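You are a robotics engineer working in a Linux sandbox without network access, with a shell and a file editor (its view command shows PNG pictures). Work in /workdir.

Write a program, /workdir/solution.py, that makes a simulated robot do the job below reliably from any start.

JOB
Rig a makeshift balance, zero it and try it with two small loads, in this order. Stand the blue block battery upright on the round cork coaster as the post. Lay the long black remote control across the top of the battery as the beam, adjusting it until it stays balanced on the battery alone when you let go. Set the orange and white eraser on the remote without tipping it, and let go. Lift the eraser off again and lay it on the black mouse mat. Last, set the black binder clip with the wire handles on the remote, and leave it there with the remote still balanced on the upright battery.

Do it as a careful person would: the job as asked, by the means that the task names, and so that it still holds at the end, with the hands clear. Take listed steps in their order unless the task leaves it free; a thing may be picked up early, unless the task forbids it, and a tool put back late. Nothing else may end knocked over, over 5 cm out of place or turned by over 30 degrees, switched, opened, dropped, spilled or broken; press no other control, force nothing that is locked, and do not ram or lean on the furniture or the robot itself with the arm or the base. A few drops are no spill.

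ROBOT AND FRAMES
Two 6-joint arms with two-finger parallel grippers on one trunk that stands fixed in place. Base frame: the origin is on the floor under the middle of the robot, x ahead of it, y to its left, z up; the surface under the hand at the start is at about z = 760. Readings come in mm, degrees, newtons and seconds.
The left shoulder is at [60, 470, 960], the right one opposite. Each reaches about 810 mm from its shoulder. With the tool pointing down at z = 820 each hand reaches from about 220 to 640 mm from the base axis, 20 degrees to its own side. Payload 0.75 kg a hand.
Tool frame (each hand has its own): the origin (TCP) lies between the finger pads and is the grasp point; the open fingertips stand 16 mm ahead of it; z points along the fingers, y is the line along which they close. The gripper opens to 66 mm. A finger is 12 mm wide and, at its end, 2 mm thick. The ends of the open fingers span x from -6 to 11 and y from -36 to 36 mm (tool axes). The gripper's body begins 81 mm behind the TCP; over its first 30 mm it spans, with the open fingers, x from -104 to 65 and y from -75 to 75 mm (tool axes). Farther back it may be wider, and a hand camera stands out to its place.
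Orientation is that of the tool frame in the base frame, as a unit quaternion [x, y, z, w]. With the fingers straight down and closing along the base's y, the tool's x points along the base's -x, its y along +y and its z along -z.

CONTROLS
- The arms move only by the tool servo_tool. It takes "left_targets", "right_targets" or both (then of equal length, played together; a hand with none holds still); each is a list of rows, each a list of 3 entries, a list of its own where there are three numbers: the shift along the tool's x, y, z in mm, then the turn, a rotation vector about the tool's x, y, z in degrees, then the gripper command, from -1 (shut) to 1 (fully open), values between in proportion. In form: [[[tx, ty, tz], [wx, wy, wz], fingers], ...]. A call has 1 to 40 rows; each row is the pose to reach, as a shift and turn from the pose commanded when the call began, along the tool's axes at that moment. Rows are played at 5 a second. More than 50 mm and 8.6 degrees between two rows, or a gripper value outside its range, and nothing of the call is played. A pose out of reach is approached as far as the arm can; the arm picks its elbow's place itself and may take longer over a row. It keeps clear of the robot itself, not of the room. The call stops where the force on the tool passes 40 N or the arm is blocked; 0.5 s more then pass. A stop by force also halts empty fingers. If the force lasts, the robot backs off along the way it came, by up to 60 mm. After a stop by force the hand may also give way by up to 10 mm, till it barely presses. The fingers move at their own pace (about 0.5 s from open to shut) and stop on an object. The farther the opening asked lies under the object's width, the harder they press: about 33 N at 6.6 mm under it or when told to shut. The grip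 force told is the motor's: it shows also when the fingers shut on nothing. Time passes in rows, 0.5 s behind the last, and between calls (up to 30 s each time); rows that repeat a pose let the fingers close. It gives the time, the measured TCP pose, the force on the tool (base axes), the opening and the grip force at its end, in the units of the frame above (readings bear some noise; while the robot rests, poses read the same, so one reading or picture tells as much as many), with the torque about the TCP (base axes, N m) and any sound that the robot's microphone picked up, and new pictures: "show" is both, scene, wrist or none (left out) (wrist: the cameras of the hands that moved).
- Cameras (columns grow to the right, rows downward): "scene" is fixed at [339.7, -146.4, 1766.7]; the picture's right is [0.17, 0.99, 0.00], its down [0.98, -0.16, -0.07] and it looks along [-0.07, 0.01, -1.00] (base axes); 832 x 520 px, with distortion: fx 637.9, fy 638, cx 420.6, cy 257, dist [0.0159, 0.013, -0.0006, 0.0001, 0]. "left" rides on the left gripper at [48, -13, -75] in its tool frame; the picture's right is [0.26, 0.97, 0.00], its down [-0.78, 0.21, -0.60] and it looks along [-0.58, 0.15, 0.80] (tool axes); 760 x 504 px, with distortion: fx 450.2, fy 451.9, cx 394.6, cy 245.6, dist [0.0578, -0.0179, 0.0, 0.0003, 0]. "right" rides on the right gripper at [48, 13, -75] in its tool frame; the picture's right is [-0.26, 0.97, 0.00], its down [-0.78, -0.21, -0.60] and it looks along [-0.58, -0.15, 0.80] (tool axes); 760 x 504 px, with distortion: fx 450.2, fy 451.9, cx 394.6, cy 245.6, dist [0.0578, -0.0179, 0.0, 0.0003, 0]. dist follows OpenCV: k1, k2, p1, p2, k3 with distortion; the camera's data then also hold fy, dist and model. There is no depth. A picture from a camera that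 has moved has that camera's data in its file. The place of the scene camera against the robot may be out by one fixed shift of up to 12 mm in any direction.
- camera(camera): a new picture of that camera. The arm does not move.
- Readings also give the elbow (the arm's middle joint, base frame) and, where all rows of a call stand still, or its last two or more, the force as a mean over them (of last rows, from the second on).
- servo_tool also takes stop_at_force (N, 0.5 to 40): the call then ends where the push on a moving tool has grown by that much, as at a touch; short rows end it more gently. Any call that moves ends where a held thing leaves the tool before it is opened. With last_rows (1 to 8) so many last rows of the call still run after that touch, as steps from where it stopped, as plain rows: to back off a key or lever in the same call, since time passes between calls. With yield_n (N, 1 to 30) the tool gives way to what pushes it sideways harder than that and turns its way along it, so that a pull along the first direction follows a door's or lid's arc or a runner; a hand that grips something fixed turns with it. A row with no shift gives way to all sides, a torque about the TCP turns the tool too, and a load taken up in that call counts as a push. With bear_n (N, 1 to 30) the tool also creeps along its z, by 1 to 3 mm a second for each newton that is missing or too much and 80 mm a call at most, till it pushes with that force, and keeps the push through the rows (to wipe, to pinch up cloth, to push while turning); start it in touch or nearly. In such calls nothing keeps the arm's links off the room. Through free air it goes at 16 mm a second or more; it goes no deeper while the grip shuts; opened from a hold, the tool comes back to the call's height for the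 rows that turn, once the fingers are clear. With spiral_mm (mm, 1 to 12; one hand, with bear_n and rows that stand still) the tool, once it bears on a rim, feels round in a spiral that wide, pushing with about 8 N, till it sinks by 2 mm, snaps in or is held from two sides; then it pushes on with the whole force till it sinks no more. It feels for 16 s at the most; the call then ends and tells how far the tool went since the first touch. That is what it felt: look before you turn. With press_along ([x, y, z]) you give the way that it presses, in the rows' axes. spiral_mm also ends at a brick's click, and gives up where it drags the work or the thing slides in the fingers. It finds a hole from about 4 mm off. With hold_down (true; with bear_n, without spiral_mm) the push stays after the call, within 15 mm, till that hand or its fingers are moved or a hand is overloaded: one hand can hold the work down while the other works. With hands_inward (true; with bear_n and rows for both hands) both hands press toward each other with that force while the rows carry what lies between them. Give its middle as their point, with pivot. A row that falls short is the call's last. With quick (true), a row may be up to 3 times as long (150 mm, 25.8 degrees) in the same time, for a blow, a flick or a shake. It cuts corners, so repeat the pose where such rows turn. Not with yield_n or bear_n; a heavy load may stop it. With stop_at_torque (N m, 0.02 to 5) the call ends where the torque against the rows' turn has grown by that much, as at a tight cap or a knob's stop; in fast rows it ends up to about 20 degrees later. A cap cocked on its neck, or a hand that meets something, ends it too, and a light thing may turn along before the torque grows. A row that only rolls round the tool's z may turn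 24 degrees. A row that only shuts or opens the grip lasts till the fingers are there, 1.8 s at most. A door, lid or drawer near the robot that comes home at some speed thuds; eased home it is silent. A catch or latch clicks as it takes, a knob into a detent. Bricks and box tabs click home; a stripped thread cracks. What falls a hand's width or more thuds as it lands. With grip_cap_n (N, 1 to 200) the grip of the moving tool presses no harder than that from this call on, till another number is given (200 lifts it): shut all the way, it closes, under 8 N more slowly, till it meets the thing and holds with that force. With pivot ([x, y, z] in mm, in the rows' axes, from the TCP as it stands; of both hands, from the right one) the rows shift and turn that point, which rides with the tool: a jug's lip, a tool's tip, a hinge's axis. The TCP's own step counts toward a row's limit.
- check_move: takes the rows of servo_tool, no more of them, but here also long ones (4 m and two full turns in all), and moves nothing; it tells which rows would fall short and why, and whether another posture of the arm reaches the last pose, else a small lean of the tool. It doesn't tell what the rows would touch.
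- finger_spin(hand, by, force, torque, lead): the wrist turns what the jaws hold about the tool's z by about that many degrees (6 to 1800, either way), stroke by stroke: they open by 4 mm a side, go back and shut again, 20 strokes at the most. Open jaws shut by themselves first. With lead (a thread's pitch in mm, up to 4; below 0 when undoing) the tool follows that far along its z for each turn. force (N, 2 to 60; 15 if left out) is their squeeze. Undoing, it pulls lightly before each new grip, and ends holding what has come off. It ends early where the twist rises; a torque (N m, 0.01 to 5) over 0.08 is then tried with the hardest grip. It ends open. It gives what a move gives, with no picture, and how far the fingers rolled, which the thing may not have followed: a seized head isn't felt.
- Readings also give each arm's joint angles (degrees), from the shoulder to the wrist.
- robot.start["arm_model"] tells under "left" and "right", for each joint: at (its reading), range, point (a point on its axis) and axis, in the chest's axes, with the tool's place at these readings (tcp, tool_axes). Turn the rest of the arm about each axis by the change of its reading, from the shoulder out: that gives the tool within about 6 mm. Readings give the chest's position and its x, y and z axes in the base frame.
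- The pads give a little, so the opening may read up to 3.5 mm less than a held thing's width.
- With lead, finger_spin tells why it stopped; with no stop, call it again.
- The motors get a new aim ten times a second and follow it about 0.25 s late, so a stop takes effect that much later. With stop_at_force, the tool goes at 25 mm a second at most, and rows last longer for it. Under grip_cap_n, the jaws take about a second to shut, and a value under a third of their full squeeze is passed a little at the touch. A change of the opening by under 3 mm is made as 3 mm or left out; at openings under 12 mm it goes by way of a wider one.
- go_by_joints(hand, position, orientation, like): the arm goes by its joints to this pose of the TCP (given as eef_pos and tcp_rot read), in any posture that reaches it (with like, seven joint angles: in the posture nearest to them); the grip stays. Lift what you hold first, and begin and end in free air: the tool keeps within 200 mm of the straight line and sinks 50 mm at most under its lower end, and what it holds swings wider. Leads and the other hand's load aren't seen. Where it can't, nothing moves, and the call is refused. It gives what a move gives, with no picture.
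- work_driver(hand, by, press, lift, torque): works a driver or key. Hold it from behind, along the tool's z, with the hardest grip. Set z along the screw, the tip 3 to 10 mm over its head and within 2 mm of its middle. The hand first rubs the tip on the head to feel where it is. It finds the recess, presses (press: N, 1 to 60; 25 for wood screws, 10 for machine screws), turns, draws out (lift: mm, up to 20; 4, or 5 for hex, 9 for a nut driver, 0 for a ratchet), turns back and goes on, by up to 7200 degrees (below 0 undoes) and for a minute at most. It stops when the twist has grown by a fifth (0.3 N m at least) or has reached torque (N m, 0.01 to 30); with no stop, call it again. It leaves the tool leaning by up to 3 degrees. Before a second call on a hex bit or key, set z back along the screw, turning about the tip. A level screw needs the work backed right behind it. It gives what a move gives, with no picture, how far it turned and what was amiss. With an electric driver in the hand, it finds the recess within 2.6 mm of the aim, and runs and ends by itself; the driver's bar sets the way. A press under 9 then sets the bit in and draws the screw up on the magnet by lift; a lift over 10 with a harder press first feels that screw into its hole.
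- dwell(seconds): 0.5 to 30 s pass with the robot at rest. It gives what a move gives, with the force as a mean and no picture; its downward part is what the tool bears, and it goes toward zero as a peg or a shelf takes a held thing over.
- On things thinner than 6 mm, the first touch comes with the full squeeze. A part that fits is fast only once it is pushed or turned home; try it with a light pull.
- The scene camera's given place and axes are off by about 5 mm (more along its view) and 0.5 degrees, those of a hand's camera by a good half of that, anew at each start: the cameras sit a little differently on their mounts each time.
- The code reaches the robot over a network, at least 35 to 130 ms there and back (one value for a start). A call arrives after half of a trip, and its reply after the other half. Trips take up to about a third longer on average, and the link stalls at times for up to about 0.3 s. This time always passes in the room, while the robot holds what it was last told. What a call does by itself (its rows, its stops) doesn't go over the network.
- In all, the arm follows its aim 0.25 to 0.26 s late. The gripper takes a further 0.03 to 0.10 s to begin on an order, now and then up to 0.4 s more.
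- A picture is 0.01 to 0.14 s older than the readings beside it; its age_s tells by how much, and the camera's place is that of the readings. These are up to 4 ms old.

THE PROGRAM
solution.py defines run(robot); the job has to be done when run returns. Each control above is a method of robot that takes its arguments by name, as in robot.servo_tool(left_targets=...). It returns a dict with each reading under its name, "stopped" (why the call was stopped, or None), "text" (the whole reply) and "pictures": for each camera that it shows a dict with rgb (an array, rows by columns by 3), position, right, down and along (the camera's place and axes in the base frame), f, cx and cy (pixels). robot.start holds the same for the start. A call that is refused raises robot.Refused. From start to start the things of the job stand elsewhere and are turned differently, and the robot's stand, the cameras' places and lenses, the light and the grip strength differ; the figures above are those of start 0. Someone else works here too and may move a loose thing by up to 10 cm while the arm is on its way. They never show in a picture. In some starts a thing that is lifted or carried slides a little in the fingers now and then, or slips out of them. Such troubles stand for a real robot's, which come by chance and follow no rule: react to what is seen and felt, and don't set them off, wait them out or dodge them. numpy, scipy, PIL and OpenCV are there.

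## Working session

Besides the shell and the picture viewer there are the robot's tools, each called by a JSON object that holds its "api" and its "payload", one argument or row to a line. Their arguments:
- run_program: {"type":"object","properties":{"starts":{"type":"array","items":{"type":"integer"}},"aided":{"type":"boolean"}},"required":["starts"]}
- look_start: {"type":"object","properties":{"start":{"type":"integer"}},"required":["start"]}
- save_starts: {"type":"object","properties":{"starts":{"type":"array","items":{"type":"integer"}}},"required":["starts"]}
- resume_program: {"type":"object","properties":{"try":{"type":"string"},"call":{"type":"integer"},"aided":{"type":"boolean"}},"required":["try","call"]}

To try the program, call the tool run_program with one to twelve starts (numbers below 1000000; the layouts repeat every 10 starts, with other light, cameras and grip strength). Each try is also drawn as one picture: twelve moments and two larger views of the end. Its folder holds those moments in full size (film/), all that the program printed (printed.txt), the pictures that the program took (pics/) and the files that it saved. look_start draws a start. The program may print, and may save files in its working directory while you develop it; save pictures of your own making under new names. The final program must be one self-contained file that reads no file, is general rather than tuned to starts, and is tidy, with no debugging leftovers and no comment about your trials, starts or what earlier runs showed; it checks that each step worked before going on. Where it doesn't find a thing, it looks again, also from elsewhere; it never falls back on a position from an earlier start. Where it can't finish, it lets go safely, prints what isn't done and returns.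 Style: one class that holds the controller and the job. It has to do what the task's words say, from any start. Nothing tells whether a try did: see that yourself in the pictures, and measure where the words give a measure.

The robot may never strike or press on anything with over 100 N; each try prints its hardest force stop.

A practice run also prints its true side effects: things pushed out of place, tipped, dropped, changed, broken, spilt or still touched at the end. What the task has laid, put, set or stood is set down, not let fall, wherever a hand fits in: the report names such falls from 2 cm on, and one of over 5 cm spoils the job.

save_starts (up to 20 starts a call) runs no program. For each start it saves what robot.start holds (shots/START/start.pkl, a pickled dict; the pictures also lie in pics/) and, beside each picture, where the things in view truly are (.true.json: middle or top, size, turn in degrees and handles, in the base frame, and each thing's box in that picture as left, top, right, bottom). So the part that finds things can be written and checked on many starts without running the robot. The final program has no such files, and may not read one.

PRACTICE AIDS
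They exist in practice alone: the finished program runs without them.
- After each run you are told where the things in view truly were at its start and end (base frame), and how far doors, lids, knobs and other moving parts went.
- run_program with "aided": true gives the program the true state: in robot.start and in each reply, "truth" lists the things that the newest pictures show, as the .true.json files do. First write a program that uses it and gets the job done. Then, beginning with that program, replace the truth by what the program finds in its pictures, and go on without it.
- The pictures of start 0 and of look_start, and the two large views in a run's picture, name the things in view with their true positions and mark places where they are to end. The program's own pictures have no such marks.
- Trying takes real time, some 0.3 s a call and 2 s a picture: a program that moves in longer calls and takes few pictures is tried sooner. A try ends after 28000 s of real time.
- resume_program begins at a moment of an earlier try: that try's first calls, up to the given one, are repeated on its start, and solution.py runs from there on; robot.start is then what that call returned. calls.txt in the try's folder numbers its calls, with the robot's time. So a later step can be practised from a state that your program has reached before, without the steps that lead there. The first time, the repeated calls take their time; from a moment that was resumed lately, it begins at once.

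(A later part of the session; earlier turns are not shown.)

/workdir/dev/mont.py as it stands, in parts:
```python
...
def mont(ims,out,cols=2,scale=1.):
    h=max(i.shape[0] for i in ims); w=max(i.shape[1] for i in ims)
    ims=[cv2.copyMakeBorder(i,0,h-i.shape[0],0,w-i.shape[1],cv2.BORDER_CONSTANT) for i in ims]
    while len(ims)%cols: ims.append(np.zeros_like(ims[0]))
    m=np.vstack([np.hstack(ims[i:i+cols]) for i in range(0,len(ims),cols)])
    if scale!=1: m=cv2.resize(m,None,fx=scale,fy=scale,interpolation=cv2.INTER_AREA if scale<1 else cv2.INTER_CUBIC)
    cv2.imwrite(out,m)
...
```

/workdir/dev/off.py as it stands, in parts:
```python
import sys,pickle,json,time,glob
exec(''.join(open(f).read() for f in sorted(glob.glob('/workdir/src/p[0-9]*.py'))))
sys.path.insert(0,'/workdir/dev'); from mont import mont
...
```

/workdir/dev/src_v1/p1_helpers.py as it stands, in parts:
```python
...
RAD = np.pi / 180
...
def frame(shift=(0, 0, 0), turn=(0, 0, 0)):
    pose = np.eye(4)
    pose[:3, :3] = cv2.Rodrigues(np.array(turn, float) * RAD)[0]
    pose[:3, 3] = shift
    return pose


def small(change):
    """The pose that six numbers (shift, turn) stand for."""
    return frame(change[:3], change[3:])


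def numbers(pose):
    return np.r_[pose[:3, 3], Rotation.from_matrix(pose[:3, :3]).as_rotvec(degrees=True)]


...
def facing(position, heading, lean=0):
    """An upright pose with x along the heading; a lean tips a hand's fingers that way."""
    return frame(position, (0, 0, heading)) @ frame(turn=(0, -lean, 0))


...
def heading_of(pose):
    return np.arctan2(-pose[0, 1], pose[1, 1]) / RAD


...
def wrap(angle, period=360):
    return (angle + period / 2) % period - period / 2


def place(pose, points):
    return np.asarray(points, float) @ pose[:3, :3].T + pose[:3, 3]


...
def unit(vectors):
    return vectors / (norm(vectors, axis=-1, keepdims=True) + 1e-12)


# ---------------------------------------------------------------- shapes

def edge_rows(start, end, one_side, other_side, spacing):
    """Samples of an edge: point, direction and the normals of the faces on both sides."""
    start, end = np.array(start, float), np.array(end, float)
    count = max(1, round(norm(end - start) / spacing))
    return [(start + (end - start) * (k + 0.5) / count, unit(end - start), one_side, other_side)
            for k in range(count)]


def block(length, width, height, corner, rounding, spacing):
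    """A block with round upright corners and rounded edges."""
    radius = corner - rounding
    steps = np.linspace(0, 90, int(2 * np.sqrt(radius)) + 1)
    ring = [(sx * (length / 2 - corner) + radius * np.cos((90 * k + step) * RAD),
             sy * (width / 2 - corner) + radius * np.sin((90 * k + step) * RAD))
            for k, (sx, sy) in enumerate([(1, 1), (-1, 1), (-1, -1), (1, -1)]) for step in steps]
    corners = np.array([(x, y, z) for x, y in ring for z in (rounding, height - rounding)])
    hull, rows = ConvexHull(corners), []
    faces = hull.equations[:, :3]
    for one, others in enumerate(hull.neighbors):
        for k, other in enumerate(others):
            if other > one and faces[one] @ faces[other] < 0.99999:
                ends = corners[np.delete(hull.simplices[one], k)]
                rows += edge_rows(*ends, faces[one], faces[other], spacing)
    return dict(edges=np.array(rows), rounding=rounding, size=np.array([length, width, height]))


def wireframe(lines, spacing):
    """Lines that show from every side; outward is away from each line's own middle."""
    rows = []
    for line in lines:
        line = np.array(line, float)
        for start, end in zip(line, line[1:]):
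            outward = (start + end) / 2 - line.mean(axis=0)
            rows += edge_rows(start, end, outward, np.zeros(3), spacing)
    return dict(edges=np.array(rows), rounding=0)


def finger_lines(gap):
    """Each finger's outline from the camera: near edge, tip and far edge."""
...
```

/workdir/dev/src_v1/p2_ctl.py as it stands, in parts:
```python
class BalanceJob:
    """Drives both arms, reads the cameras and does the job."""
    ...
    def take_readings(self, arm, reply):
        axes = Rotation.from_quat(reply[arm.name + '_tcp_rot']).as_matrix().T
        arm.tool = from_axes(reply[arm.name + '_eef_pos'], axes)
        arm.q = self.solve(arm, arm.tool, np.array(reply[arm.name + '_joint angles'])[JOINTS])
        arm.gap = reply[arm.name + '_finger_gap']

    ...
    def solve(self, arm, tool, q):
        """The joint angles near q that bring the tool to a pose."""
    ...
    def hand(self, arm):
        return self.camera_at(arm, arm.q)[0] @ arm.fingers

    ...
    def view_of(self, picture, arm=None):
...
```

View /tmp/m1.png

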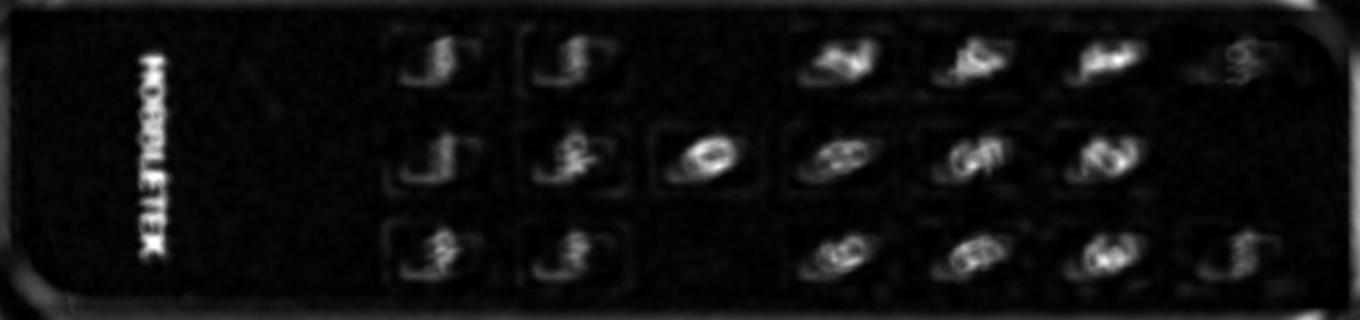

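```bash
cd /workdir; python3 - <<'E'
s=open('src/p1_helpers.py').read()
head=s[:s.index('# ---------------------------------------------------------------- shapes')]
body='''# ---------------------------------------------------------------- shapes

BRIGHT, DARK, BLUE, RED = (1, 0, 0), (-1, 0, 0), (-1, 0, 1), (1, -1.5, 0)
UP, DOWN = np.array([0, 0, 1.]), np.array([0, 0, -1.])


def edge_rows(start, end, one_side, other_side, spacing):
    """Samples of an edge: point, direction and the normals of the faces on both sides."""
    start, end = np.array(start, float), np.array(end, float)
    count = max(1, round(norm(end - start) / spacing))
    return [(start + (end - start) * (k + 0.5) / count, unit(end - start), one_side, other_side)
            for k in range(count)]


def edge_set(rows, colour, rounding=0, width=None):
    """Edges with this colour on their inner side (None: any step), or wires of this width."""
    return Record(rows=np.array(rows), colour=colour, rounding=rounding, width=width)


def block(size, corner, rounding, spacing, colour):
    """The edges of a block with round upright corners and rounded edges."""
    radius = corner - rounding
    steps = np.linspace(0, 90, int(2 * np.sqrt(radius)) + 1)
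    ring = [(sx * (size[0] / 2 - corner) + radius * np.cos((90 * k + step) * RAD),
             sy * (size[1] / 2 - corner) + radius * np.sin((90 * k + step) * RAD))
            for k, (sx, sy) in enumerate([(1, 1), (-1, 1), (-1, -1), (1, -1)]) for step in steps]
    corners = np.array([(x, y, z) for x, y in ring for z in (rounding, size[2] - rounding)])
    hull, rows = ConvexHull(corners), []
    faces = hull.equations[:, :3]
    for one, others in enumerate(hull.neighbors):
        for k, other in enumerate(others):
            if other > one and faces[one] @ faces[other] < 0.99999:
                ends = corners[np.delete(hull.simplices[one], k)]
                rows += edge_rows(*ends, faces[one], faces[other], spacing)
    return edge_set(rows, colour, rounding)


def mirrored_rows(half, face=UP):
    """Samples of a line and of its mirror image, which show from the side that face points to."""
    lines = [np.array(half, float) * (1, side, 1) for side in (-1, 1)]
    return [row for line in lines for ends in zip(line, line[1:]) for row in edge_rows(*ends, face, DOWN, 1.2)]


def finger_lines(gap):
    """Each finger's outline as its camera sees it: near edge, tip and far edge."""
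    return [np.array([(-15.5, side * (gap / 2 + 21), 50), (-5.2, side * gap / 2, 0),
                      (5.2, side * gap / 2, 0), (21.8, side * (gap / 2 + 4), 50)]) for side in (-1, 1)]


def finger_edges(gap):
    rows = [row for line in finger_lines(gap) for start, end in zip(line, line[1:])
            for row in edge_rows(start, end, (start + end) / 2 - line.mean(axis=0), np.zeros(3), 1)]
    return edge_set(rows, DARK)


def thing(name, size, edges, **more):
    """What is known of a thing.

    period: the turn after which it looks the same; labels: white print on its top;
    spots: points that have the colour tint, or round which the mat is bare;
    top: its full height; grip: how high it is held; force: how hard.
    """
    if not isinstance(edges, list):
        edges = [block(size, *edges)]
    return Record(**{**dict(name=name, size=np.array(size), edges=edges, top=size[2], period=180,
                            labels=[], tint=None, spots=[]), **more})


MAT = thing('mouse mat', (274, 320, 3), (22, 0, 5, DARK))
COASTER = thing('coaster', (100, 100, 6), (50, 0.4, 4, BRIGHT), period=1)
BATTERY = thing('battery', (17.7, 26.6, 45.2), (2.8, 2, 1.2, BLUE), tint=BLUE, spots=[(0, 0, 23)],
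                top=48.5, grip=26, force=12)
REMOTE = thing('remote control', (175, 45.7, 15.7), (14, 5, 3, DARK), period=360, tint=RED, spots=[(70, 12, 17)],
               labels=[(3.5 + 16.8 * column, 12.2 * row, 17.4) for column in range(-2, 4) for row in (-1, 0, 1)
                       if column or not row],
               top=17.4, grip=6.5, force=18)
ERASER = thing('eraser', (62, 22.3, 12), (1.6, 1.6, 1.5, BRIGHT), tint=RED, spots=[(0, 0, 12)], grip=4.5, force=7)
CLIP = thing('binder clip', (22, 32.6, 14.5),
             [edge_set(mirrored_rows([(-8.8, 0, 14.5), (-8.8, 16.3, 14.5), (6.6, 16.3, 12.9), (6.6, 0, 12.9)])
                       + mirrored_rows([(-8.8, 16.3, 14.5), (-11.2, 16.3, 0), (-11.2, 0, 0)], (-1, 0, 0)), None),
              edge_set(mirrored_rows([(11.7, 9.4, 5.8), (14.1, 5.3, 5.6), (36.9, 6.6, 3), (40.1, 4.5, 2.7),
                                      (41, 0, 2.6)]), None, width=1.3)],
             spots=[(x, side * y, 3) for x, y in ((-22, 10), (-5, 27), (10, 25), (22, 16), (36, 15), (49, 5))
                    for side in (-1, 1)],
             period=360, grip=5.5, force=10)


# ---------------------------------------------------------------- pictures

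def project(view, points):
    """Pixels of points that are given in the camera's own axes."""
    x, y = (points[..., k] / np.maximum(points[..., 2], 1) for k in (0, 1))
    k1, k2, p1, p2, k3 = view.distortion
    r2 = np.minimum(x * x + y * y, 2)
    swell = 1 + r2 * (k1 + r2 * (k2 + r2 * k3))
    return np.stack([x * swell + 2 * p1 * x * y + p2 * (r2 + 2 * x * x),
                     y * swell + 2 * p2 * x * y + p1 * (r2 + 2 * y * y)], -1) * view.focal + view.centre


def sample(image, pixels):
    grid = pixels.astype(np.float32).reshape(len(pixels), -1, 2)
    return cv2.remap(image, grid, None, cv2.INTER_LINEAR).reshape(pixels.shape[:-1] + image.shape[2:])


def in_sight(view, pixels):
    return sample(view.free, pixels) > 0.99


def silhouette(edges, eye):
    """The points of the edges that show from the eye, and their outward normals."""
    points, along, one, other = edges.rows.transpose(1, 0, 2)
    sight = eye - points
    shows = (one * sight).sum(1) * (other * sight).sum(1) <= 0
    normals = unit(np.cross(along, sight))
    normals *= np.where((normals * (one + other)).sum(1) < 0, -1, 1)[:, None]
    return (points + edges.rounding * normals)[shows], normals[shows]


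def motion_slopes(points, slopes):
    return np.c_[slopes, np.cross(points, slopes) * RAD]


NO_MATCH = (np.zeros(0), np.zeros((0, 6)), 0)


def match_edges(view, edges, pose, reach):
    """Looks for edges within reach pixels of where the pose puts them.

    Gives the misses in pixels, how they change with the pose, and the number of points in sight.
    """
    eye = inv(pose) @ view.pose
    points, normals = silhouette(edges, eye[:3, 3])
    local = place(inv(eye), points)
    pixels = project(view, local)
    if not len(points) or not (seen := (local[:, 2] > 30) & in_sight(view, pixels)).any():
        return NO_MATCH
    points, normals, scale = points[seen], normals[seen], view.focal[0] / local[seen, 2]
    across = normals @ eye[:3, :2]
    steps = np.arange(-reach - 3, reach + 3.1, 0.5)
    outward = unit(across)[:, None]
    lines = pixels[seen, None] + steps[:, None] * outward
    strips = sum(sample(view.rgb, lines + k * outward[..., ::-1] * (1, -1)) for k in (-1, 0, 1)) / 3
    profile = strips @ np.array(edges.colour or BRIGHT, np.float32)
    if edges.width:
        blur = max(2.2, 0.8 * edges.width * scale.mean())
        strength = blur ** 2 * abs(gaussian_filter1d(profile, blur, order=2, mode='nearest'))
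    else:
        strength = -2 * gaussian_filter1d(profile, 2, order=1, mode='nearest')
        strength = strength if edges.colour else 3 * abs(strength)
    strength *= in_sight(view, lines + 3 * outward) & in_sight(view, lines - 3 * outward)
    best = (strength * (1 - 0.5 * (steps / reach) ** 2))[:, 6:-6].argmax(axis=1) + 6
    before, peak, after = (strength[np.arange(len(best)), best + k] for k in (-1, 0, 1))
    found = (peak > 4) & (np.minimum(before, after) > 0) & (before + after < 2 * peak)
    miss = steps[best] + np.clip(0.25 * (after - before) / np.maximum(2 * peak - before - after, 1e-6), -1, 1)
    slopes = normals * (scale / norm(across, axis=1))[:, None]
    return miss[found], motion_slopes(points, slopes)[found], len(points)


def match_labels(view, labels, pose):
    """Looks for white labels in the picture seen as a plan. Gives what match_edges gives, but in mm."""
    eye, labels = inv(pose) @ view.pose, np.array(labels)
    low, high = labels.min(axis=0) - 10, labels.max(axis=0) + 10
    grid = np.dstack(np.meshgrid(np.arange(low[0], high[0], 0.4), np.arange(low[1], high[1], 0.4), labels[0, 2]))
    pixels = project(view, place(inv(eye), grid))
    ink = cv2.morphologyEx(sample(view.rgb, pixels).min(axis=2), cv2.MORPH_TOPHAT, np.ones((9, 9)))
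    ink = cv2.GaussianBlur(ink, (0, 0), 4)
    peaks = grid[(ink == cv2.dilate(ink, np.ones((17, 17)))) & (ink > 2)]
    labels = labels[in_sight(view, project(view, place(inv(eye), labels)))]
    if not len(peaks) or not len(labels):
        return NO_MATCH[:2] + (6 * len(labels),)
    shifts = peaks[norm(labels[:, None] - peaks, axis=2).argmin(axis=1)] - labels
    sight = unit(labels - eye[:3, 3])
    sideways = unit(np.cross(sight, eye[:3, 0]))
    normals = 1.5 * np.vstack([sideways, np.cross(sight, sideways)] * 3)
    return (normals * np.tile(shifts, (6, 1))).sum(1), motion_slopes(np.tile(labels, (6, 1)), normals), len(normals)


def match(view, thing, pose, reach):
    cues = [match_edges(view, edges, pose, reach) for edges in thing.edges]
    return cues + [match_labels(view, thing.labels, pose)] if thing.labels else cues


def robust_step(miss, slopes, scale, drift, spread):
    """The change of parameters that explains most misses and keeps the drift within its spread."""
    step = np.zeros(len(drift))
    for _ in range(4):
        weighted = slopes.T / (scale ** 2 + (miss - slopes @ step) ** 2)
        step = np.linalg.solve(weighted @ slopes + np.diag(spread ** -2.), weighted @ miss - drift / spread ** 2)
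    return step


def fit(view, thing, start, spread, reaches=(12, 7, 4, 3)):
    """Draws a pose onto the picture. Gives the share of the thing's points that match, and the pose."""
    pose = start
    for reach in reaches:
        misses, slopes, _ = zip(*match(view, thing, pose, reach))
        drift = numbers(inv(start) @ pose)
        pose = pose @ small(robust_step(np.concatenate(misses), np.vstack(slopes), reach / 5, drift, np.array(spread)))
    return np.mean([(abs(miss) < 1.2).sum() / max(count, 40) for miss, _, count in match(view, thing, pose, 4)]), pose


def search(view, thing, centre, radius):
    """For each heading, the level pose near centre that best fits the picture seen as a plan.

    Gives pairs of score and pose, the best first.
    """
    colour, level = thing.edges[0].colour, thing.size[2] / 2
    span = max(norm(edges.rows[:, 0, :2], axis=1).max() + edges.rounding for edges in thing.edges)
    cell = max(1.0, np.sqrt(span) / 4.5)
    eye = view.pose[:3, 3] - centre
    rim, room = int((1.2 * span + 2 * level * norm(eye[:2]) / eye[2]) / cell) + 4, int(radius / cell)
    axis = np.arange(-rim - room, rim + room + 1) * cell
    pixels = project(view, place(inv(view.pose), np.dstack(np.meshgrid(axis, axis, level, indexing='ij')) + centre))
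    layer = view.rgb @ np.array(colour or BRIGHT, np.float32)
    layer = cv2.GaussianBlur(layer, (0, 0), 0.4 * cell * view.focal[0] / norm(eye))
    plan = cv2.GaussianBlur(sample(layer, pixels), (0, 0), 0.9 if colour else 0.5)
    valid = cv2.erode(sample(view.free, pixels), np.ones((5, 5))) > 0.99
    rise = (cv2.Sobel(plan, cv2.CV_32F, 0, 1) + 1j * cv2.Sobel(plan, cv2.CV_32F, 1, 0)) * valid
    field = -rise / np.hypot(abs(rise), 40) if colour else rise ** 2 / (abs(rise) ** 2 + 12 ** 2)
    if thing.tint:
        tinted = np.clip((sample(view.rgb, pixels) @ np.array(thing.tint, np.float32) - 10) / 25, 0, 1)
        sign = cv2.dilate(tinted, np.ones((3, 3)))
    else:
        sign = (1 - abs(field)) * valid
    field = cv2.GaussianBlur(np.dstack([field.real, field.imag, sign]).astype(np.float32), (0, 0), 0.7)
    found = []
    for heading in np.arange(0, thing.period, 2 * cell / span / RAD):
        turn = facing((0, 0, 0), heading)
        outlines = [silhouette(edges, eye @ turn[:3, :3]) for edges in thing.edges]
        points, normals = (place(turn, np.vstack(part)) for part in zip(*outlines))
        angles = np.arctan2(normals[:, 1], normals[:, 0]) * (1 if colour else 2)
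        weights = np.c_[np.cos(angles), np.sin(angles), 0 * angles] / len(points)
        if thing.spots:
            points = np.vstack([points, place(turn, thing.spots)])
            weights = np.vstack([0.7 * weights] + [(0, 0, 0.3 / len(thing.spots))] * len(thing.spots))
        points = eye + (points - eye) * ((level - eye[2]) / (points[:, 2] - eye[2]))[:, None]
        cells = np.clip(np.rint(points[:, :2] / cell).astype(int), -rim, rim) + rim
        template = np.zeros((2 * rim + 1, 2 * rim + 1, 3), np.float32)
        np.add.at(template, tuple(cells.T), weights)
        _, score, _, (column, row) = cv2.minMaxLoc(cv2.matchTemplate(field, template, cv2.TM_CCORR))
        found.append((score, facing(centre + cell * np.array([row - room, column - room, 0]), heading)))
    return sorted(found, key=lambda pair: -pair[0])

'''
open('src/p1_helpers.py','w').write(head+body)
E
# keep the old source for loading old logs
sed -i "s#exec(''.join(open(f).read() for f in sorted(glob.glob('/workdir/src/p\[0-9\]\*.py'))))#exec(''.join(open(f).read() for f in sorted(glob.glob('/workdir/src/p[0-9]*.py'))))#" dev/load.py
cat > dev/load.py <<'E'
import sys,pickle,json,time,glob,os,re
exec(''.join(open(f).read() for f in sorted(glob.glob('/workdir/src/p[0-9]*.py'))))
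sys.path.insert(0,'/workdir/dev'); from mont import mont
np.set_printoptions(suppress=True,linewidth=190,precision=2,floatmode='fixed',sign=' ')
TN={'mouse mat':'mouse mat','coaster':'coaster','battery':'block battery','remote control':'remote control','eraser':'eraser','binder clip':'binder clip'}
class Run:
    def __init__(s,run):
        s.name=run; s.dir='/workdir/runs/'+run; s.L=pickle.load(open(s.dir+'/log.pkl','rb'))
        files=[f for f in sorted(glob.glob(s.dir+'/pics/*.png'),key=lambda f:int(os.path.basename(f).split('_')[0])) if not os.path.basename(f).startswith('000')]
        s.idx=[i for i,d in enumerate(s.L) if i and d.get('pictures')]
        files=files[len(files)-len(s.idx):]
        s.file=dict(zip(s.idx,files)); s.job=BalanceJob(Record(start=s.L[0]))
        t=open(s.dir+'/trace.txt').read(); s.trace=t
        m=re.search(r'(\d+) +\d+ frame off \[(.*?)\] (\S+)',t); s.cal=int(m.group(1)) if m else 0
        s.after=[i for i in s.idx if i>s.cal]; s.off=np.eye(4)
        if s.after and m:
            st=s.L[s.after[0]]['state']; c=s.raw(COASTER,s.cal)
            if c is not None: s.off=frame(st['poses']['coaster'][:3,3],(0,0,float(m.group(3))))@frame(-c[:3,3])
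    def cam(s,i): return list(s.L[i]['pictures'])[0]
    def rec(s,n,i):
        for d in s.L[i::-1]:
            for t in d.get('truth') or []:
                if t['name']==TN[n.name]: return t
    def fresh(s,n,i): return any(t['name']==TN[n.name] for t in s.L[i].get('truth') or [])
    def raw(s,n,i):
        t=s.rec(n,i)
        if t is None: return None
        p=facing([*t['centre'][:2],t['centre'][2]-t['size'][2]/2],t['yaw']+(0 if n is ERASER else 90))
        return p@frame((-15,0,0)) if n is CLIP else p
    def true(s,n,i): return s.off@s.raw(n,i)
    def view(s,i):
        d=s.L[i]; name=s.cam(i); pic=dict(d['pictures'][name]); pic['rgb']=cv2.imread(s.file[i])[...,::-1].copy()
        st=d['state']; s.poses=dict(st['poses']); arm=None
        for a in s.job.arms:
            vars(a).update(st['arms'][a.name])
            if a.name==name: arm=a
        v=s.job.view_of(pic,arm); v.hand=s.job.hand(arm) if arm else None; v.i=i; v.gap=arm and arm.gap; v.load=arm and arm.load
        return v
    def where(s,pat):
        return sorted({int(l.split()[0]) for l in s.trace.splitlines() if re.search(pat,l) and l.split()[0].isdigit()})
def draw(view,items,gam=.7,r=10):
    im=np.ascontiguousarray((255*(view.rgb/255)**gam).astype(np.uint8)[...,::-1])
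    for th,pose in items:
        eye=inv(pose)@view.pose; P=np.vstack([silhouette(e,eye[:3,3])[0] for e in th.edges]+([th.labels] if th.labels else [])); Q=place(inv(eye),P)
        for u in project(view,Q[Q[:,2]>20]): cv2.circle(im,tuple(np.clip(u*16,-1e6,1e6).astype(int)),r,(0,255,0),-1,cv2.LINE_AA,4)
    return im
def crop(im,view,p,w=130,h=None,k=2):
    u=project(view,place(inv(view.pose),p)); h=h or w
    return cv2.resize(cv2.getRectSubPix(im,(2*w,2*h),tuple(map(float,u))),None,fx=k,fy=k,interpolation=cv2.INTER_CUBIC)
OLD=('012_start0','013_start1','013_start2','013_start3','013_start4','013_start6')
E
cat > /tmp/a.py <<'E'
exec(open('/workdir/dev/load.py').read())
# in-hand fits
for th in (BATTERY,REMOTE,ERASER,CLIP):
  print(th.name)
  for run in OLD:
    R=Run(run); out=[]
    for i in R.after:
        st=R.L[i]['state']['arms'].get(R.cam(i))
        if not st or not st['load'] or st['load'].name!=th.name: continue
        v=R.view(i); p0=v.hand@v.load.pose
        sh,p=fit(v,th,p0,(5,.5,5,.3,8,.5),(20,12,7,4,3)); d=numbers(inv(p0)@p)
        out.append('%.2f[%4.1f %4.1f %4.1f|%4.1f]'%(sh,d[0],d[1],d[2],d[4]))
    print(' ',*out[:5])
E
time python3 /tmp/a.py
```

```text
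battery
  0.87[ 0.3 -0.2 -1.2| 1.9] 0.80[ 0.4 -0.2 -1.3| 1.8] 0.85[ 0.4 -0.3 -1.0| 1.5] 0.84[ 0.4 -0.3 -1.4| 2.1]
  0.83[-0.4  0.1 -1.4|-1.3] 0.78[-0.7  0.1 -1.7|-1.0] 0.86[-0.7  0.3 -1.7|-1.3] 0.87[-0.7  0.2 -1.9|-1.9]
  0.84[ 0.2 -0.3 -0.2|-1.6] 0.87[ 0.1 -0.3 -0.2|-1.4] 0.84[ 0.3 -0.2  0.1|-1.3] 0.86[-0.0 -0.0 -0.2|-1.6]
  0.92[ 0.8  0.2 -0.0| 0.8] 0.87[ 1.0  0.2 -0.2| 0.7] 0.87[ 0.9  0.1  0.0| 0.8] 0.87[ 1.0  0.1 -0.2| 1.2]
  0.86[-0.5  0.3 -1.4|-1.8] 0.81[-0.7  0.3 -1.6|-1.6] 0.81[-0.8  0.5 -1.7|-2.0] 0.81[-0.8  0.5 -1.9|-2.4]
  0.82[-0.5  0.3 -1.7|-2.2] 0.79[-0.8  0.3 -2.2|-2.5] 0.87[-0.6  0.5 -1.6|-1.8] 0.80[-0.6  0.4 -1.8|-2.3]
remote control
  0.92[-1.1  0.1  3.5|-0.4] 0.80[-1.4  0.2  3.6|-0.2] 0.77[-1.0  0.2  3.3|-0.4] 0.75[-0.9  0.1  3.3|-0.4]
  0.92[ 2.0 -0.0  2.9| 0.1] 0.79[ 2.3 -0.1  3.1| 0.2] 0.65[ 2.1 -0.1  2.9| 0.3] 0.73[ 1.9 -0.2  2.7| 0.1]
  0.88[-2.6  0.2  2.5|-0.2] 0.82[-2.4  0.3  2.4|-0.6] 0.73[-2.4  0.3  2.4|-0.5] 0.72[-1.9  0.4  2.1|-0.4]
  0.86[-0.1 -0.1  3.2| 0.5] 0.61[ 0.7  0.2  1.4|-2.0] 0.68[-0.4 -0.1  3.2| 1.1] 0.76[-0.7 -0.2  3.0| 0.8]
  0.88[-2.5  0.0  3.2|-0.3] 0.83[-2.4  0.1  3.2|-0.5] 0.83[-1.9  0.2  2.8|-0.6] 0.73[-2.2  0.0  3.0|-0.1]
  0.87[-0.6  0.1  3.2|-0.3] 0.79[-0.8  0.1  3.3|-0.3] 0.72[-0.5  0.2  3.1|-0.5] 0.68[-0.5  0.1  3.1|-0.4]
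eraser
  0.90[ 1.5 -0.5 -0.6|-1.0] 0.93[ 1.4 -0.5 -0.6|-0.9] 0.54[ 1.9 -0.2  1.9|-7.9] 0.66[ 1.7 -0.2  0.5|-3.3] 0.71[ 1.0 -0.2  0.2|-3.6]
  0.90[ 0.9 -0.4 -1.3|-0.8] 0.95[ 0.9 -0.4 -1.2|-0.7] 0.56[ 1.3 -0.1  3.1|-11.7] 0.72[ 1.2 -0.2 -0.3|-3.3] 0.70[ 0.6 -0.2  0.4|-3.7]
  0.91[ 0.7 -0.5 -0.6|-0.7] 0.91[ 0.7 -0.5 -0.6|-0.9] 0.66[ 1.0 -0.2 -0.2|-2.4] 0.64[ 1.0 -0.2  0.4|-3.4] 0.65[ 1.0 -0.3  0.3|-3.2]
  0.84[ 1.1 -0.4 -0.5|-0.6] 0.88[ 1.1 -0.4 -0.5|-0.5] 0.70[ 1.6  0.0  1.1|-5.5] 0.70[ 1.4 -0.2  0.4|-3.4] 0.67[ 1.1 -0.1  1.2|-4.3]
  0.88[ 0.1 -0.5 -0.2|-0.7] 0.93[ 0.1 -0.5 -0.2|-0.6] 0.51[ 0.5 -0.2  3.6|-10.3] 0.66[ 0.5 -0.2  0.7|-3.7] 0.67[ 1.1 -0.3 -0.2|-3.4]
  0.85[-0.1 -0.5 -0.5|-1.0] 0.93[-0.1 -0.5 -0.5|-1.0] 0.60[ 0.1 -0.3  0.4|-4.0] 0.75[ 0.0 -0.6 -0.7|-0.9] 0.70[ 1.0 -0.7 -1.2|-0.4]
binder clip
  0.86[-0.3 -0.4  0.3| 0.3] 0.84[-0.3 -0.3  0.2| 0.3] 0.68[-2.5  0.7  2.2| 1.9] 0.49[-2.7  1.0  2.9| 0.9]
  0.85[ 0.8 -0.3  0.4|-0.1] 0.75[-0.4 -0.3  1.4| 0.4] 0.55[-1.8  0.5  2.4| 4.6] 0.61[-0.8  0.4  1.4| 4.5]
  0.86[ 0.9 -0.3  0.0| 0.4] 0.82[ 0.8 -0.3  0.1| 0.4] 0.55[-2.2  0.5  2.5| 5.1] 0.75[-1.5  0.8  2.1| 2.1]
  0.81[ 0.1 -0.3  0.5| 0.6] 0.78[ 0.1 -0.3  0.4| 0.5] 0.58[-3.1  0.7  3.0| 4.9] 0.64[-2.1  0.7  2.3| 1.8]
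  0.77[ 1.0 -0.4 -0.1| 0.1] 0.82[-1.0 -0.3  1.7| 0.9] 0.61[ 0.2 -0.0  0.2| 4.2] 0.67[-1.5  0.6  1.7| 3.4]
  0.86[ 0.0 -0.4  0.3| 0.1] 0.76[-0.1 -0.4  0.4| 0.0] 0.70[-1.7  0.6  1.9| 1.4] 0.51[-3.3  1.3  4.8| 1.6]
real	0m4.365s
user	0m4.265s
sys	0m0.104s
```

```bash
cd /workdir; python3 - <<'E'
s=open('src/p1_helpers.py').read()
old=s[s.index("    profile = strips @ np.array(edges.colour or BRIGHT, np.float32)"):s.index("    strength *= in_sight")]
new='''    if edges.width:
        blur = max(2.2, 0.8 * edges.width * scale.mean())
        strength = norm(gaussian_filter1d(strips, blur, axis=1, order=2, mode='nearest'), axis=2) * blur ** 2 / 1.7
    else:
        fall = -2 * gaussian_filter1d(strips, 2, axis=1, order=1, mode='nearest')
        strength = fall @ np.array(edges.colour) if edges.colour else 1.7 * norm(fall, axis=2)
'''
s=s.replace(old,new)
open('src/p1_helpers.py','w').write(s)
E
cat > /tmp/a.py <<'E'
exec(open('/workdir/dev/load.py').read())
ERASER.edges[0].colour=None
ims=[]
for th in (ERASER,CLIP):
  print(th.name)
  for run in OLD:
    R=Run(run); out=[]; ref=None
    for i in R.after:
        st=R.L[i]['state']['arms'].get(R.cam(i))
        if not st or not st['load'] or st['load'].name!=th.name: continue
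        v=R.view(i); p0=v.hand@(v.load.pose if ref is None else ref)
        sh,p=fit(v,th,p0,(5,.5,5,.3,8,.5),(20,12,7,4,3)); d=numbers(inv(p0)@p)
        s0,_=fit(v,th,p0,(.3,.3,.3,.2,.3,.3),(4,3))
        if ref is None: ref=inv(v.hand)@p
        out.append('%.2f/%.2f[%4.1f %4.1f|%4.1f]'%(s0,sh,d[0],d[2],d[4]))
        if len(out)==3 and len(ims)<(4 if th is ERASER else 8): ims.append(crop(draw(v,[(th,p0)],.6,8),v,place(p0,(10,0,6)),140,k=1.5))
    print(' ',*out[:4])
mont(ims,'/tmp/m1.png',4)
E
time python3 /tmp/a.py
```

```text
eraser
  0.90/0.92[ 1.5 -0.5|-1.0] 0.93/0.95[-0.0 -0.0| 0.1] 0.89/0.87[ 0.0 -0.2| 0.5] 0.88/0.89[-0.0 -0.1| 1.0]
  0.88/0.93[ 1.0 -1.2|-0.9] 0.95/0.95[ 0.3  1.4|-4.0] 0.93/0.95[ 0.0 -0.3| 0.6] 0.92/0.93[-0.1 -0.3| 1.2]
  0.92/0.93[ 0.7 -0.6|-0.8] 0.96/0.96[ 0.0 -0.0|-0.1] 0.91/0.91[ 0.1 -0.2| 0.2] 0.89/0.91[ 0.0 -0.1| 0.4]
  0.88/0.87[ 1.1 -0.5|-0.6] 0.89/0.95[ 0.3  1.0|-2.9] 0.84/0.84[-0.0 -0.2| 0.4] 0.88/0.88[-0.0 -0.1| 0.4]
  0.92/0.92[ 0.1 -0.2|-0.7] 0.96/0.96[-0.0 -0.0| 0.1] 0.96/0.96[ 0.0 -0.4| 0.6] 0.93/0.93[ 0.0 -0.4| 0.5]
  0.84/0.85[-0.1 -0.5|-1.1] 0.94/0.94[ 0.0 -0.0| 0.0] 0.93/0.94[ 0.0 -0.3| 0.5] 0.76/0.82[ 0.2  0.1|-1.0]
binder clip
  0.85/0.85[-0.4  0.3| 0.3] 0.84/0.84[ 0.0 -0.0|-0.0] 0.44/0.62[-0.4  0.2| 1.3] 0.55/0.60[-1.9  2.1| 0.5]
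  0.77/0.77[ 0.7  0.4|-0.1] 0.72/0.80[-1.7  1.6| 0.7] 0.52/0.66[-2.6  2.1| 4.6] 0.50/0.65[-1.6  1.1| 4.3]
  0.85/0.85[ 0.8  0.1| 0.4] 0.81/0.82[-0.1  0.1| 0.0] 0.56/0.56[-3.1  2.4| 4.7] 0.41/0.77[-2.4  2.0| 1.7]
  0.81/0.81[ 0.0  0.5| 0.7] 0.77/0.77[ 0.1 -0.0|-0.2] 0.49/0.54[-3.2  2.5| 4.3] 0.61/0.68[-2.1  1.8| 1.1]
  0.72/0.73[ 1.0 -0.1| 0.1] 0.71/0.76[-1.7  1.5| 0.7] 0.49/0.59[-1.0  0.5| 4.0] 0.37/0.70[-2.6  1.9| 3.3]
  0.82/0.80[-0.0  0.4| 0.1] 0.74/0.75[-0.0  0.0|-0.1] 0.50/0.69[-1.4  1.2| 1.2] 0.59/0.66[-1.9  2.9| 1.3]
real	0m2.673s
user	0m2.781s
sys	0m0.080s
```

View /tmp/m1.png

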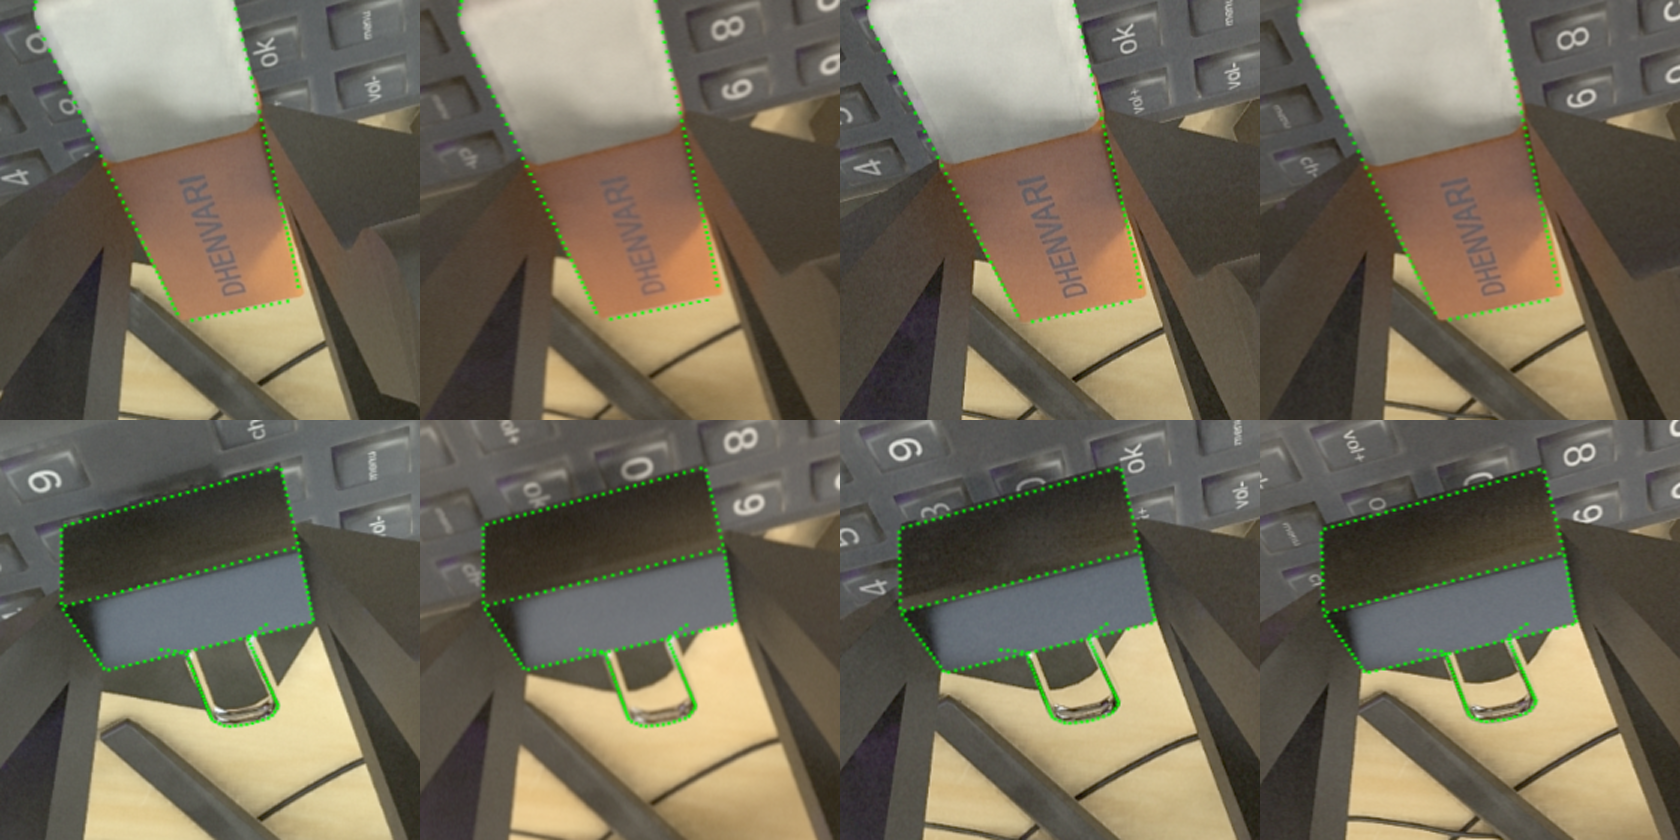

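```bash
cd /workdir; python3 - <<'E'
s=open('src/p1_helpers.py').read()
s=s.replace("""    slopes = normals * (scale / norm(across, axis=1))[:, None]
    return miss[found], motion_slopes(points, slopes)[found], len(points)""","""    slopes = normals * (scale / norm(across, axis=1))[:, None]
    return miss[found] * 2 / blur, motion_slopes(points, slopes)[found] * 2 / blur, len(points)""")
s=s.replace("""    if edges.width:
        blur = max(2.2, 0.8 * edges.width * scale.mean())
""","""    blur = max(2, 0.8 * edges.width * scale.mean())
    if edges.width:
""").replace("fall = -2 * gaussian_filter1d(strips, 2,","fall = -2 * gaussian_filter1d(strips, blur,").replace("rounding=0, width=None","rounding=0, width=0")
s=s.replace("(1.6, 1.6, 1.5, BRIGHT)","(1.6, 1.6, 1.5, None)")
open('src/p1_helpers.py','w').write(s)
E
cat > dev/t_find.py <<'E'
exec(open('/workdir/dev/load.py').read())
TH={'b':BATTERY,'r':REMOTE,'e':ERASER,'c':CLIP,'k':COASTER}
for key in sys.argv[1]:
  th=TH[key]; print('==',th.name); T=[];F=[];tt=[]
  for run in (sys.argv[2:] or OLD+('013_start5',)):
    R=Run(run); out=[]
    for i in R.after[::1]:
        if R.cam(i)=='scene' or not R.fresh(th,i): continue
        t=R.true(th,i)
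        if t[2,3]>771 : continue
        v=R.view(i); u=project(v,place(inv(v.pose),place(t,[(0,0,5)])))
        if v.load or not in_sight(v,u)[0] or not (60<u[0,1]<450 and 60<u[0,0]<700): continue
        d=v.pose[:3,3]-t[:3,3]
        if norm(d)<130 or norm(d)>330 or d[2]<.6*norm(d): continue
        t[2,3]=760 if th is REMOTE else 769 if t[2,3]>767 else 763
        t0=time.time(); H=search(v,th,t[:3,3]+[20,-15,0],110)[:8]; r=[(*fit(v,th,p,(6,6,.3,.1,.1,15)),sc,k) for k,(sc,p) in enumerate(H)]; tt.append(time.time()-t0)
        good=lambda p: norm((p-t)[:2,3])<5 and abs(wrap(heading_of(p)-heading_of(t),max(th.period,1)))<6
        g=[x for x in r if good(x[1])]; b=[x for x in r if norm((x[1]-t)[:2,3])>8 or abs(wrap(heading_of(x[1])-heading_of(t),max(th.period,1)))>12]
        gs=max([x[0] for x in g],default=0); bs=max([x[0] for x in b],default=0); T.append(gs); F.append(bs)
        if gs<.65 or bs>.45 or (g and min(x[3] for x in g)>2): print(run,i,'true %.2f (rank %s; direct %.2f) false %.2f dist %.0f'%(gs,min([x[3] for x in g],default=-1),fit(v,th,t,(6,6,.3,.1,.1,15))[0],bs,norm(d)))
  print(len(T),'true',np.percentile(T,[0,10,50,100]),'false',np.percentile(F,[50,90,100]),'time %.2f'%np.mean(tt))
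E
time python3 dev/t_find.py brec
```

```text
== battery
012_start0 132 true 0.00 (rank -1; direct 0.46) false 0.25 dist 311
012_start0 171 true 0.00 (rank -1; direct 0.32) false 0.21 dist 286
012_start0 252 true 0.00 (rank -1; direct 0.31) false 0.18 dist 286
013_start1 41 true 0.95 (rank 0; direct 0.95) false 0.53 dist 226
013_start1 137 true 0.00 (rank -1; direct 0.57) false 0.18 dist 290
013_start1 174 true 0.00 (rank -1; direct 0.33) false 0.22 dist 288
013_start1 250 true 0.00 (rank -1; direct 0.33) false 0.20 dist 287
013_start2 143 true 0.51 (rank 0; direct 0.51) false 0.33 dist 308
013_start2 186 true 0.00 (rank -1; direct 0.32) false 0.15 dist 285
013_start2 271 true 0.00 (rank -1; direct 0.33) false 0.14 dist 285
013_start3 44 true 1.00 (rank 0; direct 1.00) false 0.55 dist 227
013_start3 177 true 0.00 (rank -1; direct 0.33) false 0.17 dist 287
013_start3 230 true 0.45 (rank 3; direct 0.44) false 0.39 dist 294
013_start3 272 true 0.00 (rank -1; direct 0.33) false 0.23 dist 286
013_start4 41 true 0.97 (rank 0; direct 0.97) false 0.57 dist 232
013_start4 172 true 0.00 (rank -1; direct 0.33) false 0.22 dist 286
013_start4 251 true 0.00 (rank -1; direct 0.34) false 0.21 dist 287
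013_start6 46 true 0.98 (rank 0; direct 0.98) false 0.53 dist 233
013_start6 85 true 0.91 (rank 0; direct 0.91) false 0.58 dist 302
013_start6 112 true 0.69 (rank 0; direct 0.69) false 0.64 dist 302
013_start6 133 true 0.39 (rank 0; direct 0.39) false 0.48 dist 302
013_start6 136 true 0.39 (rank 0; direct 0.39) false 0.47 dist 302
013_start6 177 true 0.00 (rank -1; direct 0.30) false 0.20 dist 290
013_start6 262 true 0.00 (rank -1; direct 0.31) false 0.20 dist 291
013_start5 46 true 0.96 (rank 0; direct 0.96) false 0.58 dist 236
27 true [ 0.00  0.00  0.00  1.00] false [ 0.22  0.57  0.64] time 0.28
== remote control
012_start0 84 true 0.93 (rank 0; direct 0.92) false 0.73 dist 296
013_start1 89 true 0.00 (rank -1; direct 0.94) false 0.40 dist 133
013_start2 94 true 0.97 (rank 0; direct 0.97) false 0.80 dist 295
013_start3 87 true 0.95 (rank 0; direct 0.95) false 0.57 dist 300
013_start3 91 true 0.95 (rank 0; direct 0.95) false 0.75 dist 294
013_start4 90 true 0.94 (rank 0; direct 0.94) false 0.49 dist 290
013_start6 91 true 0.99 (rank 0; direct 0.99) false 0.51 dist 302
013_start6 95 true 0.93 (rank 0; direct 0.93) false 0.73 dist 301
10 true [ 0.00  0.83  0.95  0.99] false [ 0.54  0.76  0.80] time 0.77
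== eraser
013_start1 137 true 0.65 (rank 0; direct 0.56) false 0.24 dist 247
013_start3 136 true 0.93 (rank 0; direct 0.62) false 0.49 dist 244
013_start4 137 true 0.61 (rank 0; direct 0.61) false 0.20 dist 248
013_start6 138 true 0.63 (rank 0; direct 0.63) false 0.00 dist 250
013_start6 213 true 0.64 (rank 0; direct 0.64) false 0.24 dist 130
8 true [ 0.61  0.62  0.66  0.93] false [ 0.24  0.37  0.49] time 0.25
== binder clip
013_start3 222 true 0.00 (rank -1; direct 0.46) false 0.25 dist 153
013_start3 226 true 0.58 (rank 0; direct 0.57) false 0.18 dist 263
16 true [ 0.00  0.65  0.90  0.97] false [ 0.21  0.33  0.36] time 0.51
real	0m40.476s
user	0m40.255s
sys	0m0.387s
```

```bash
cd /workdir; cat > /tmp/a.py <<'E'
exec(open('/workdir/dev/load.py').read())
ims=[]
for run,i,th in (('013_start1',137,ERASER),('013_start4',137,ERASER),('013_start6',213,ERASER),('013_start3',226,CLIP)):
    R=Run(run); v=R.view(i); t=R.true(th,i); t[2,3]=763; sh,p=fit(v,th,t,(6,6,.3,.1,.1,15)); print(sh,numbers(inv(t)@p))
    ims.append(cv2.resize(crop(cv2.resize(draw(v,[],.6),None,fx=1,fy=1),v,place(p,(0,0,6)),int(450*40/norm((v.pose-t)[:3,3]))),(440,440),interpolation=cv2.INTER_CUBIC))
    ims.append(cv2.resize(crop(draw(v,[(th,p)],.6,5),v,place(p,(0,0,6)),int(450*40/norm((v.pose-t)[:3,3]))),(440,440),interpolation=cv2.INTER_CUBIC))
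mont(ims[::2]+ims[1::2],'/tmp/m1.png',4)
E
python3 /tmp/a.py
```

```text
0.5603448275862069 [-3.28  0.55  0.07 -0.00  0.00 -0.95]
0.6120689655172413 [-3.24  0.75 -0.29  0.00 -0.03 -1.04]
0.6395348837209303 [ 1.86  0.79  0.32 -0.02  0.02  0.22]
0.5694029850746269 [ 0.35 -1.55 -0.17  0.03  0.11  0.44]
```

View /tmp/m1.png

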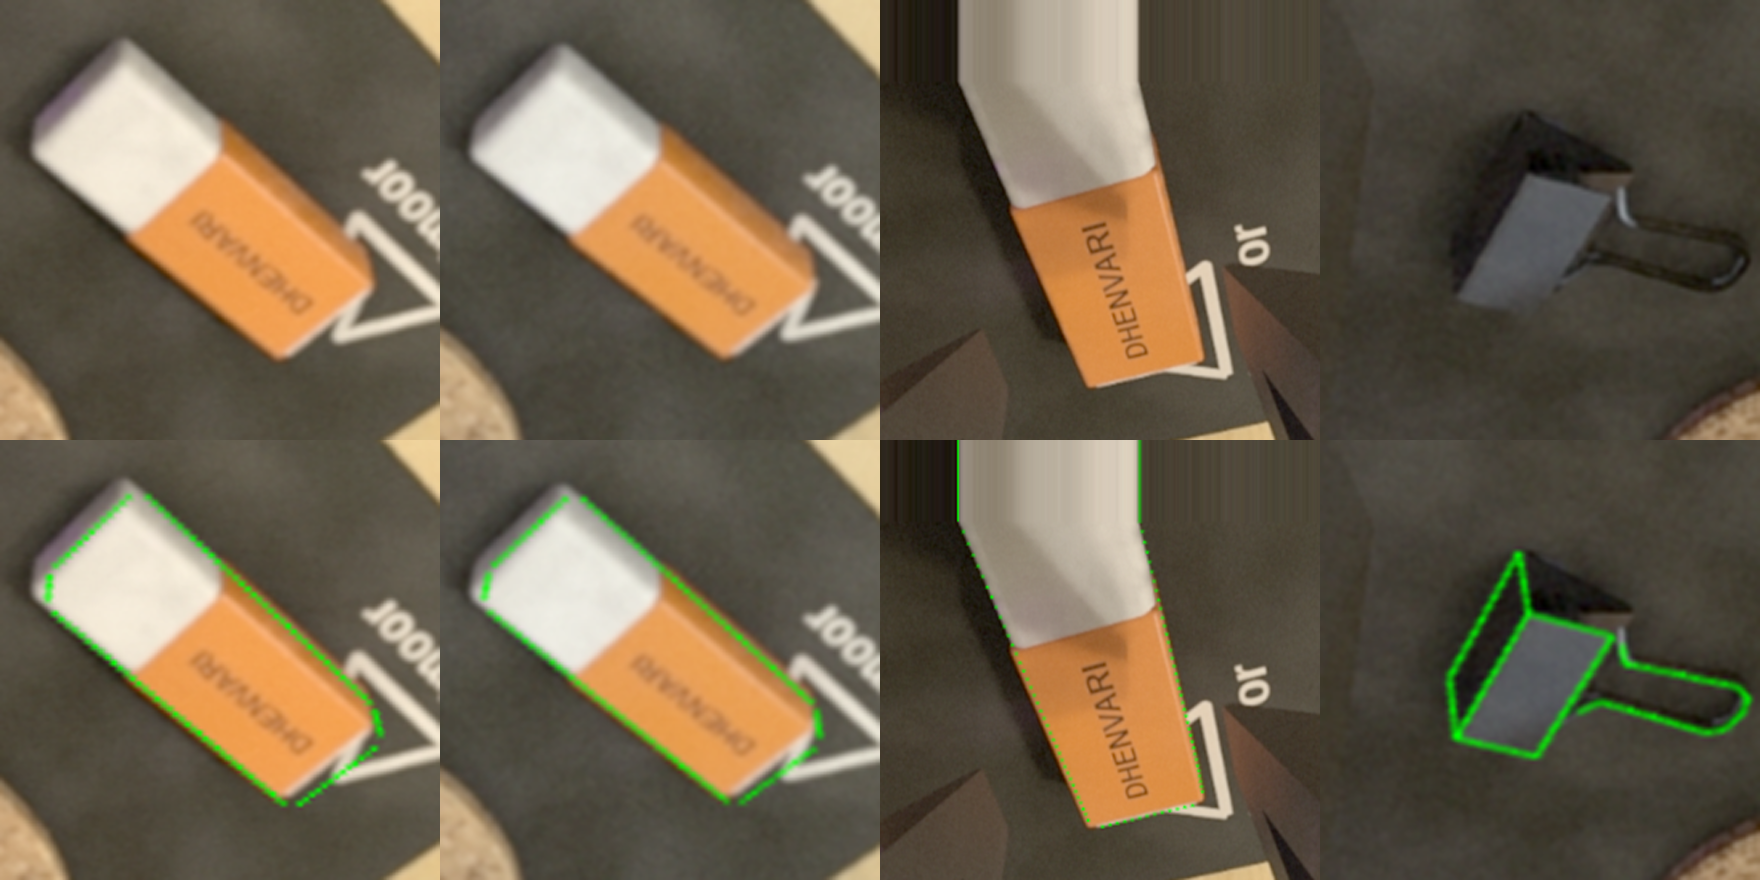

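```bash
cd /workdir; cat > /tmp/a.py <<'E'
exec(open('/workdir/dev/load.py').read())
for run,c in (('013_start5',(375,-281)),('013_start1',(325,-281)),('013_start4',(325,-281)),('013_start6',(325,-281))):
    R=Run(run); a=R.job.right; best=[]
    for i,d in enumerate(R.L):
        if 'right_eef_pos' not in d: continue
        R.job.take_readings(a,d); w=place(a.tool,(0,0,-200)); u=unit((w-a.shoulder)[:2]); r=np.array(c)-a.shoulder[:2]
        m=u[1]*r[0]-u[0]*r[1]; best.append((m,i))
        if d.get('stopped'): print(run,i,'off plane %.0f'%m,'along %.0f of %.0f'%(u@r,norm((w-a.shoulder)[:2])),w,d['right_elbow'],d['right_contact_force'])
    print(run,[(int(m),i) for m,i in sorted(best)[:6]])
E
python3 /tmp/a.py
```

```text
013_start5 67 off plane 19 along 367 of 456 [ 438.57 -215.50 1129.08] [200.3, -376.0, 1215.0] [-5.7, -2.9, -2.3]
013_start5 68 off plane 22 along 367 of 464 [ 442.69 -207.86 1128.90] [205.1, -370.9, 1210.8] [-6.9, -3.4, -3.2]
013_start5 88 off plane 24 along 367 of 470 [ 445.77 -202.31 1099.33] [213.9, -363.1, 1201.0] [-7.6, -4.6, -2.4]
013_start5 89 off plane 25 along 367 of 473 [ 447.76 -200.02 1099.70] [215.9, -361.1, 1200.1] [-7.3, -5.1, -2.7]
013_start5 [(18, 67), (22, 68), (24, 88), (24, 89), (41, 28), (45, 84)]
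013_start1 [(33, 25), (53, 42), (53, 40), (53, 39), (68, 33), (68, 34)]
013_start4 [(32, 25), (69, 33), (70, 34), (70, 36), (70, 27), (71, 225)]
013_start6 [(39, 28), (71, 224), (71, 226), (71, 38), (71, 230), (71, 228)]
```

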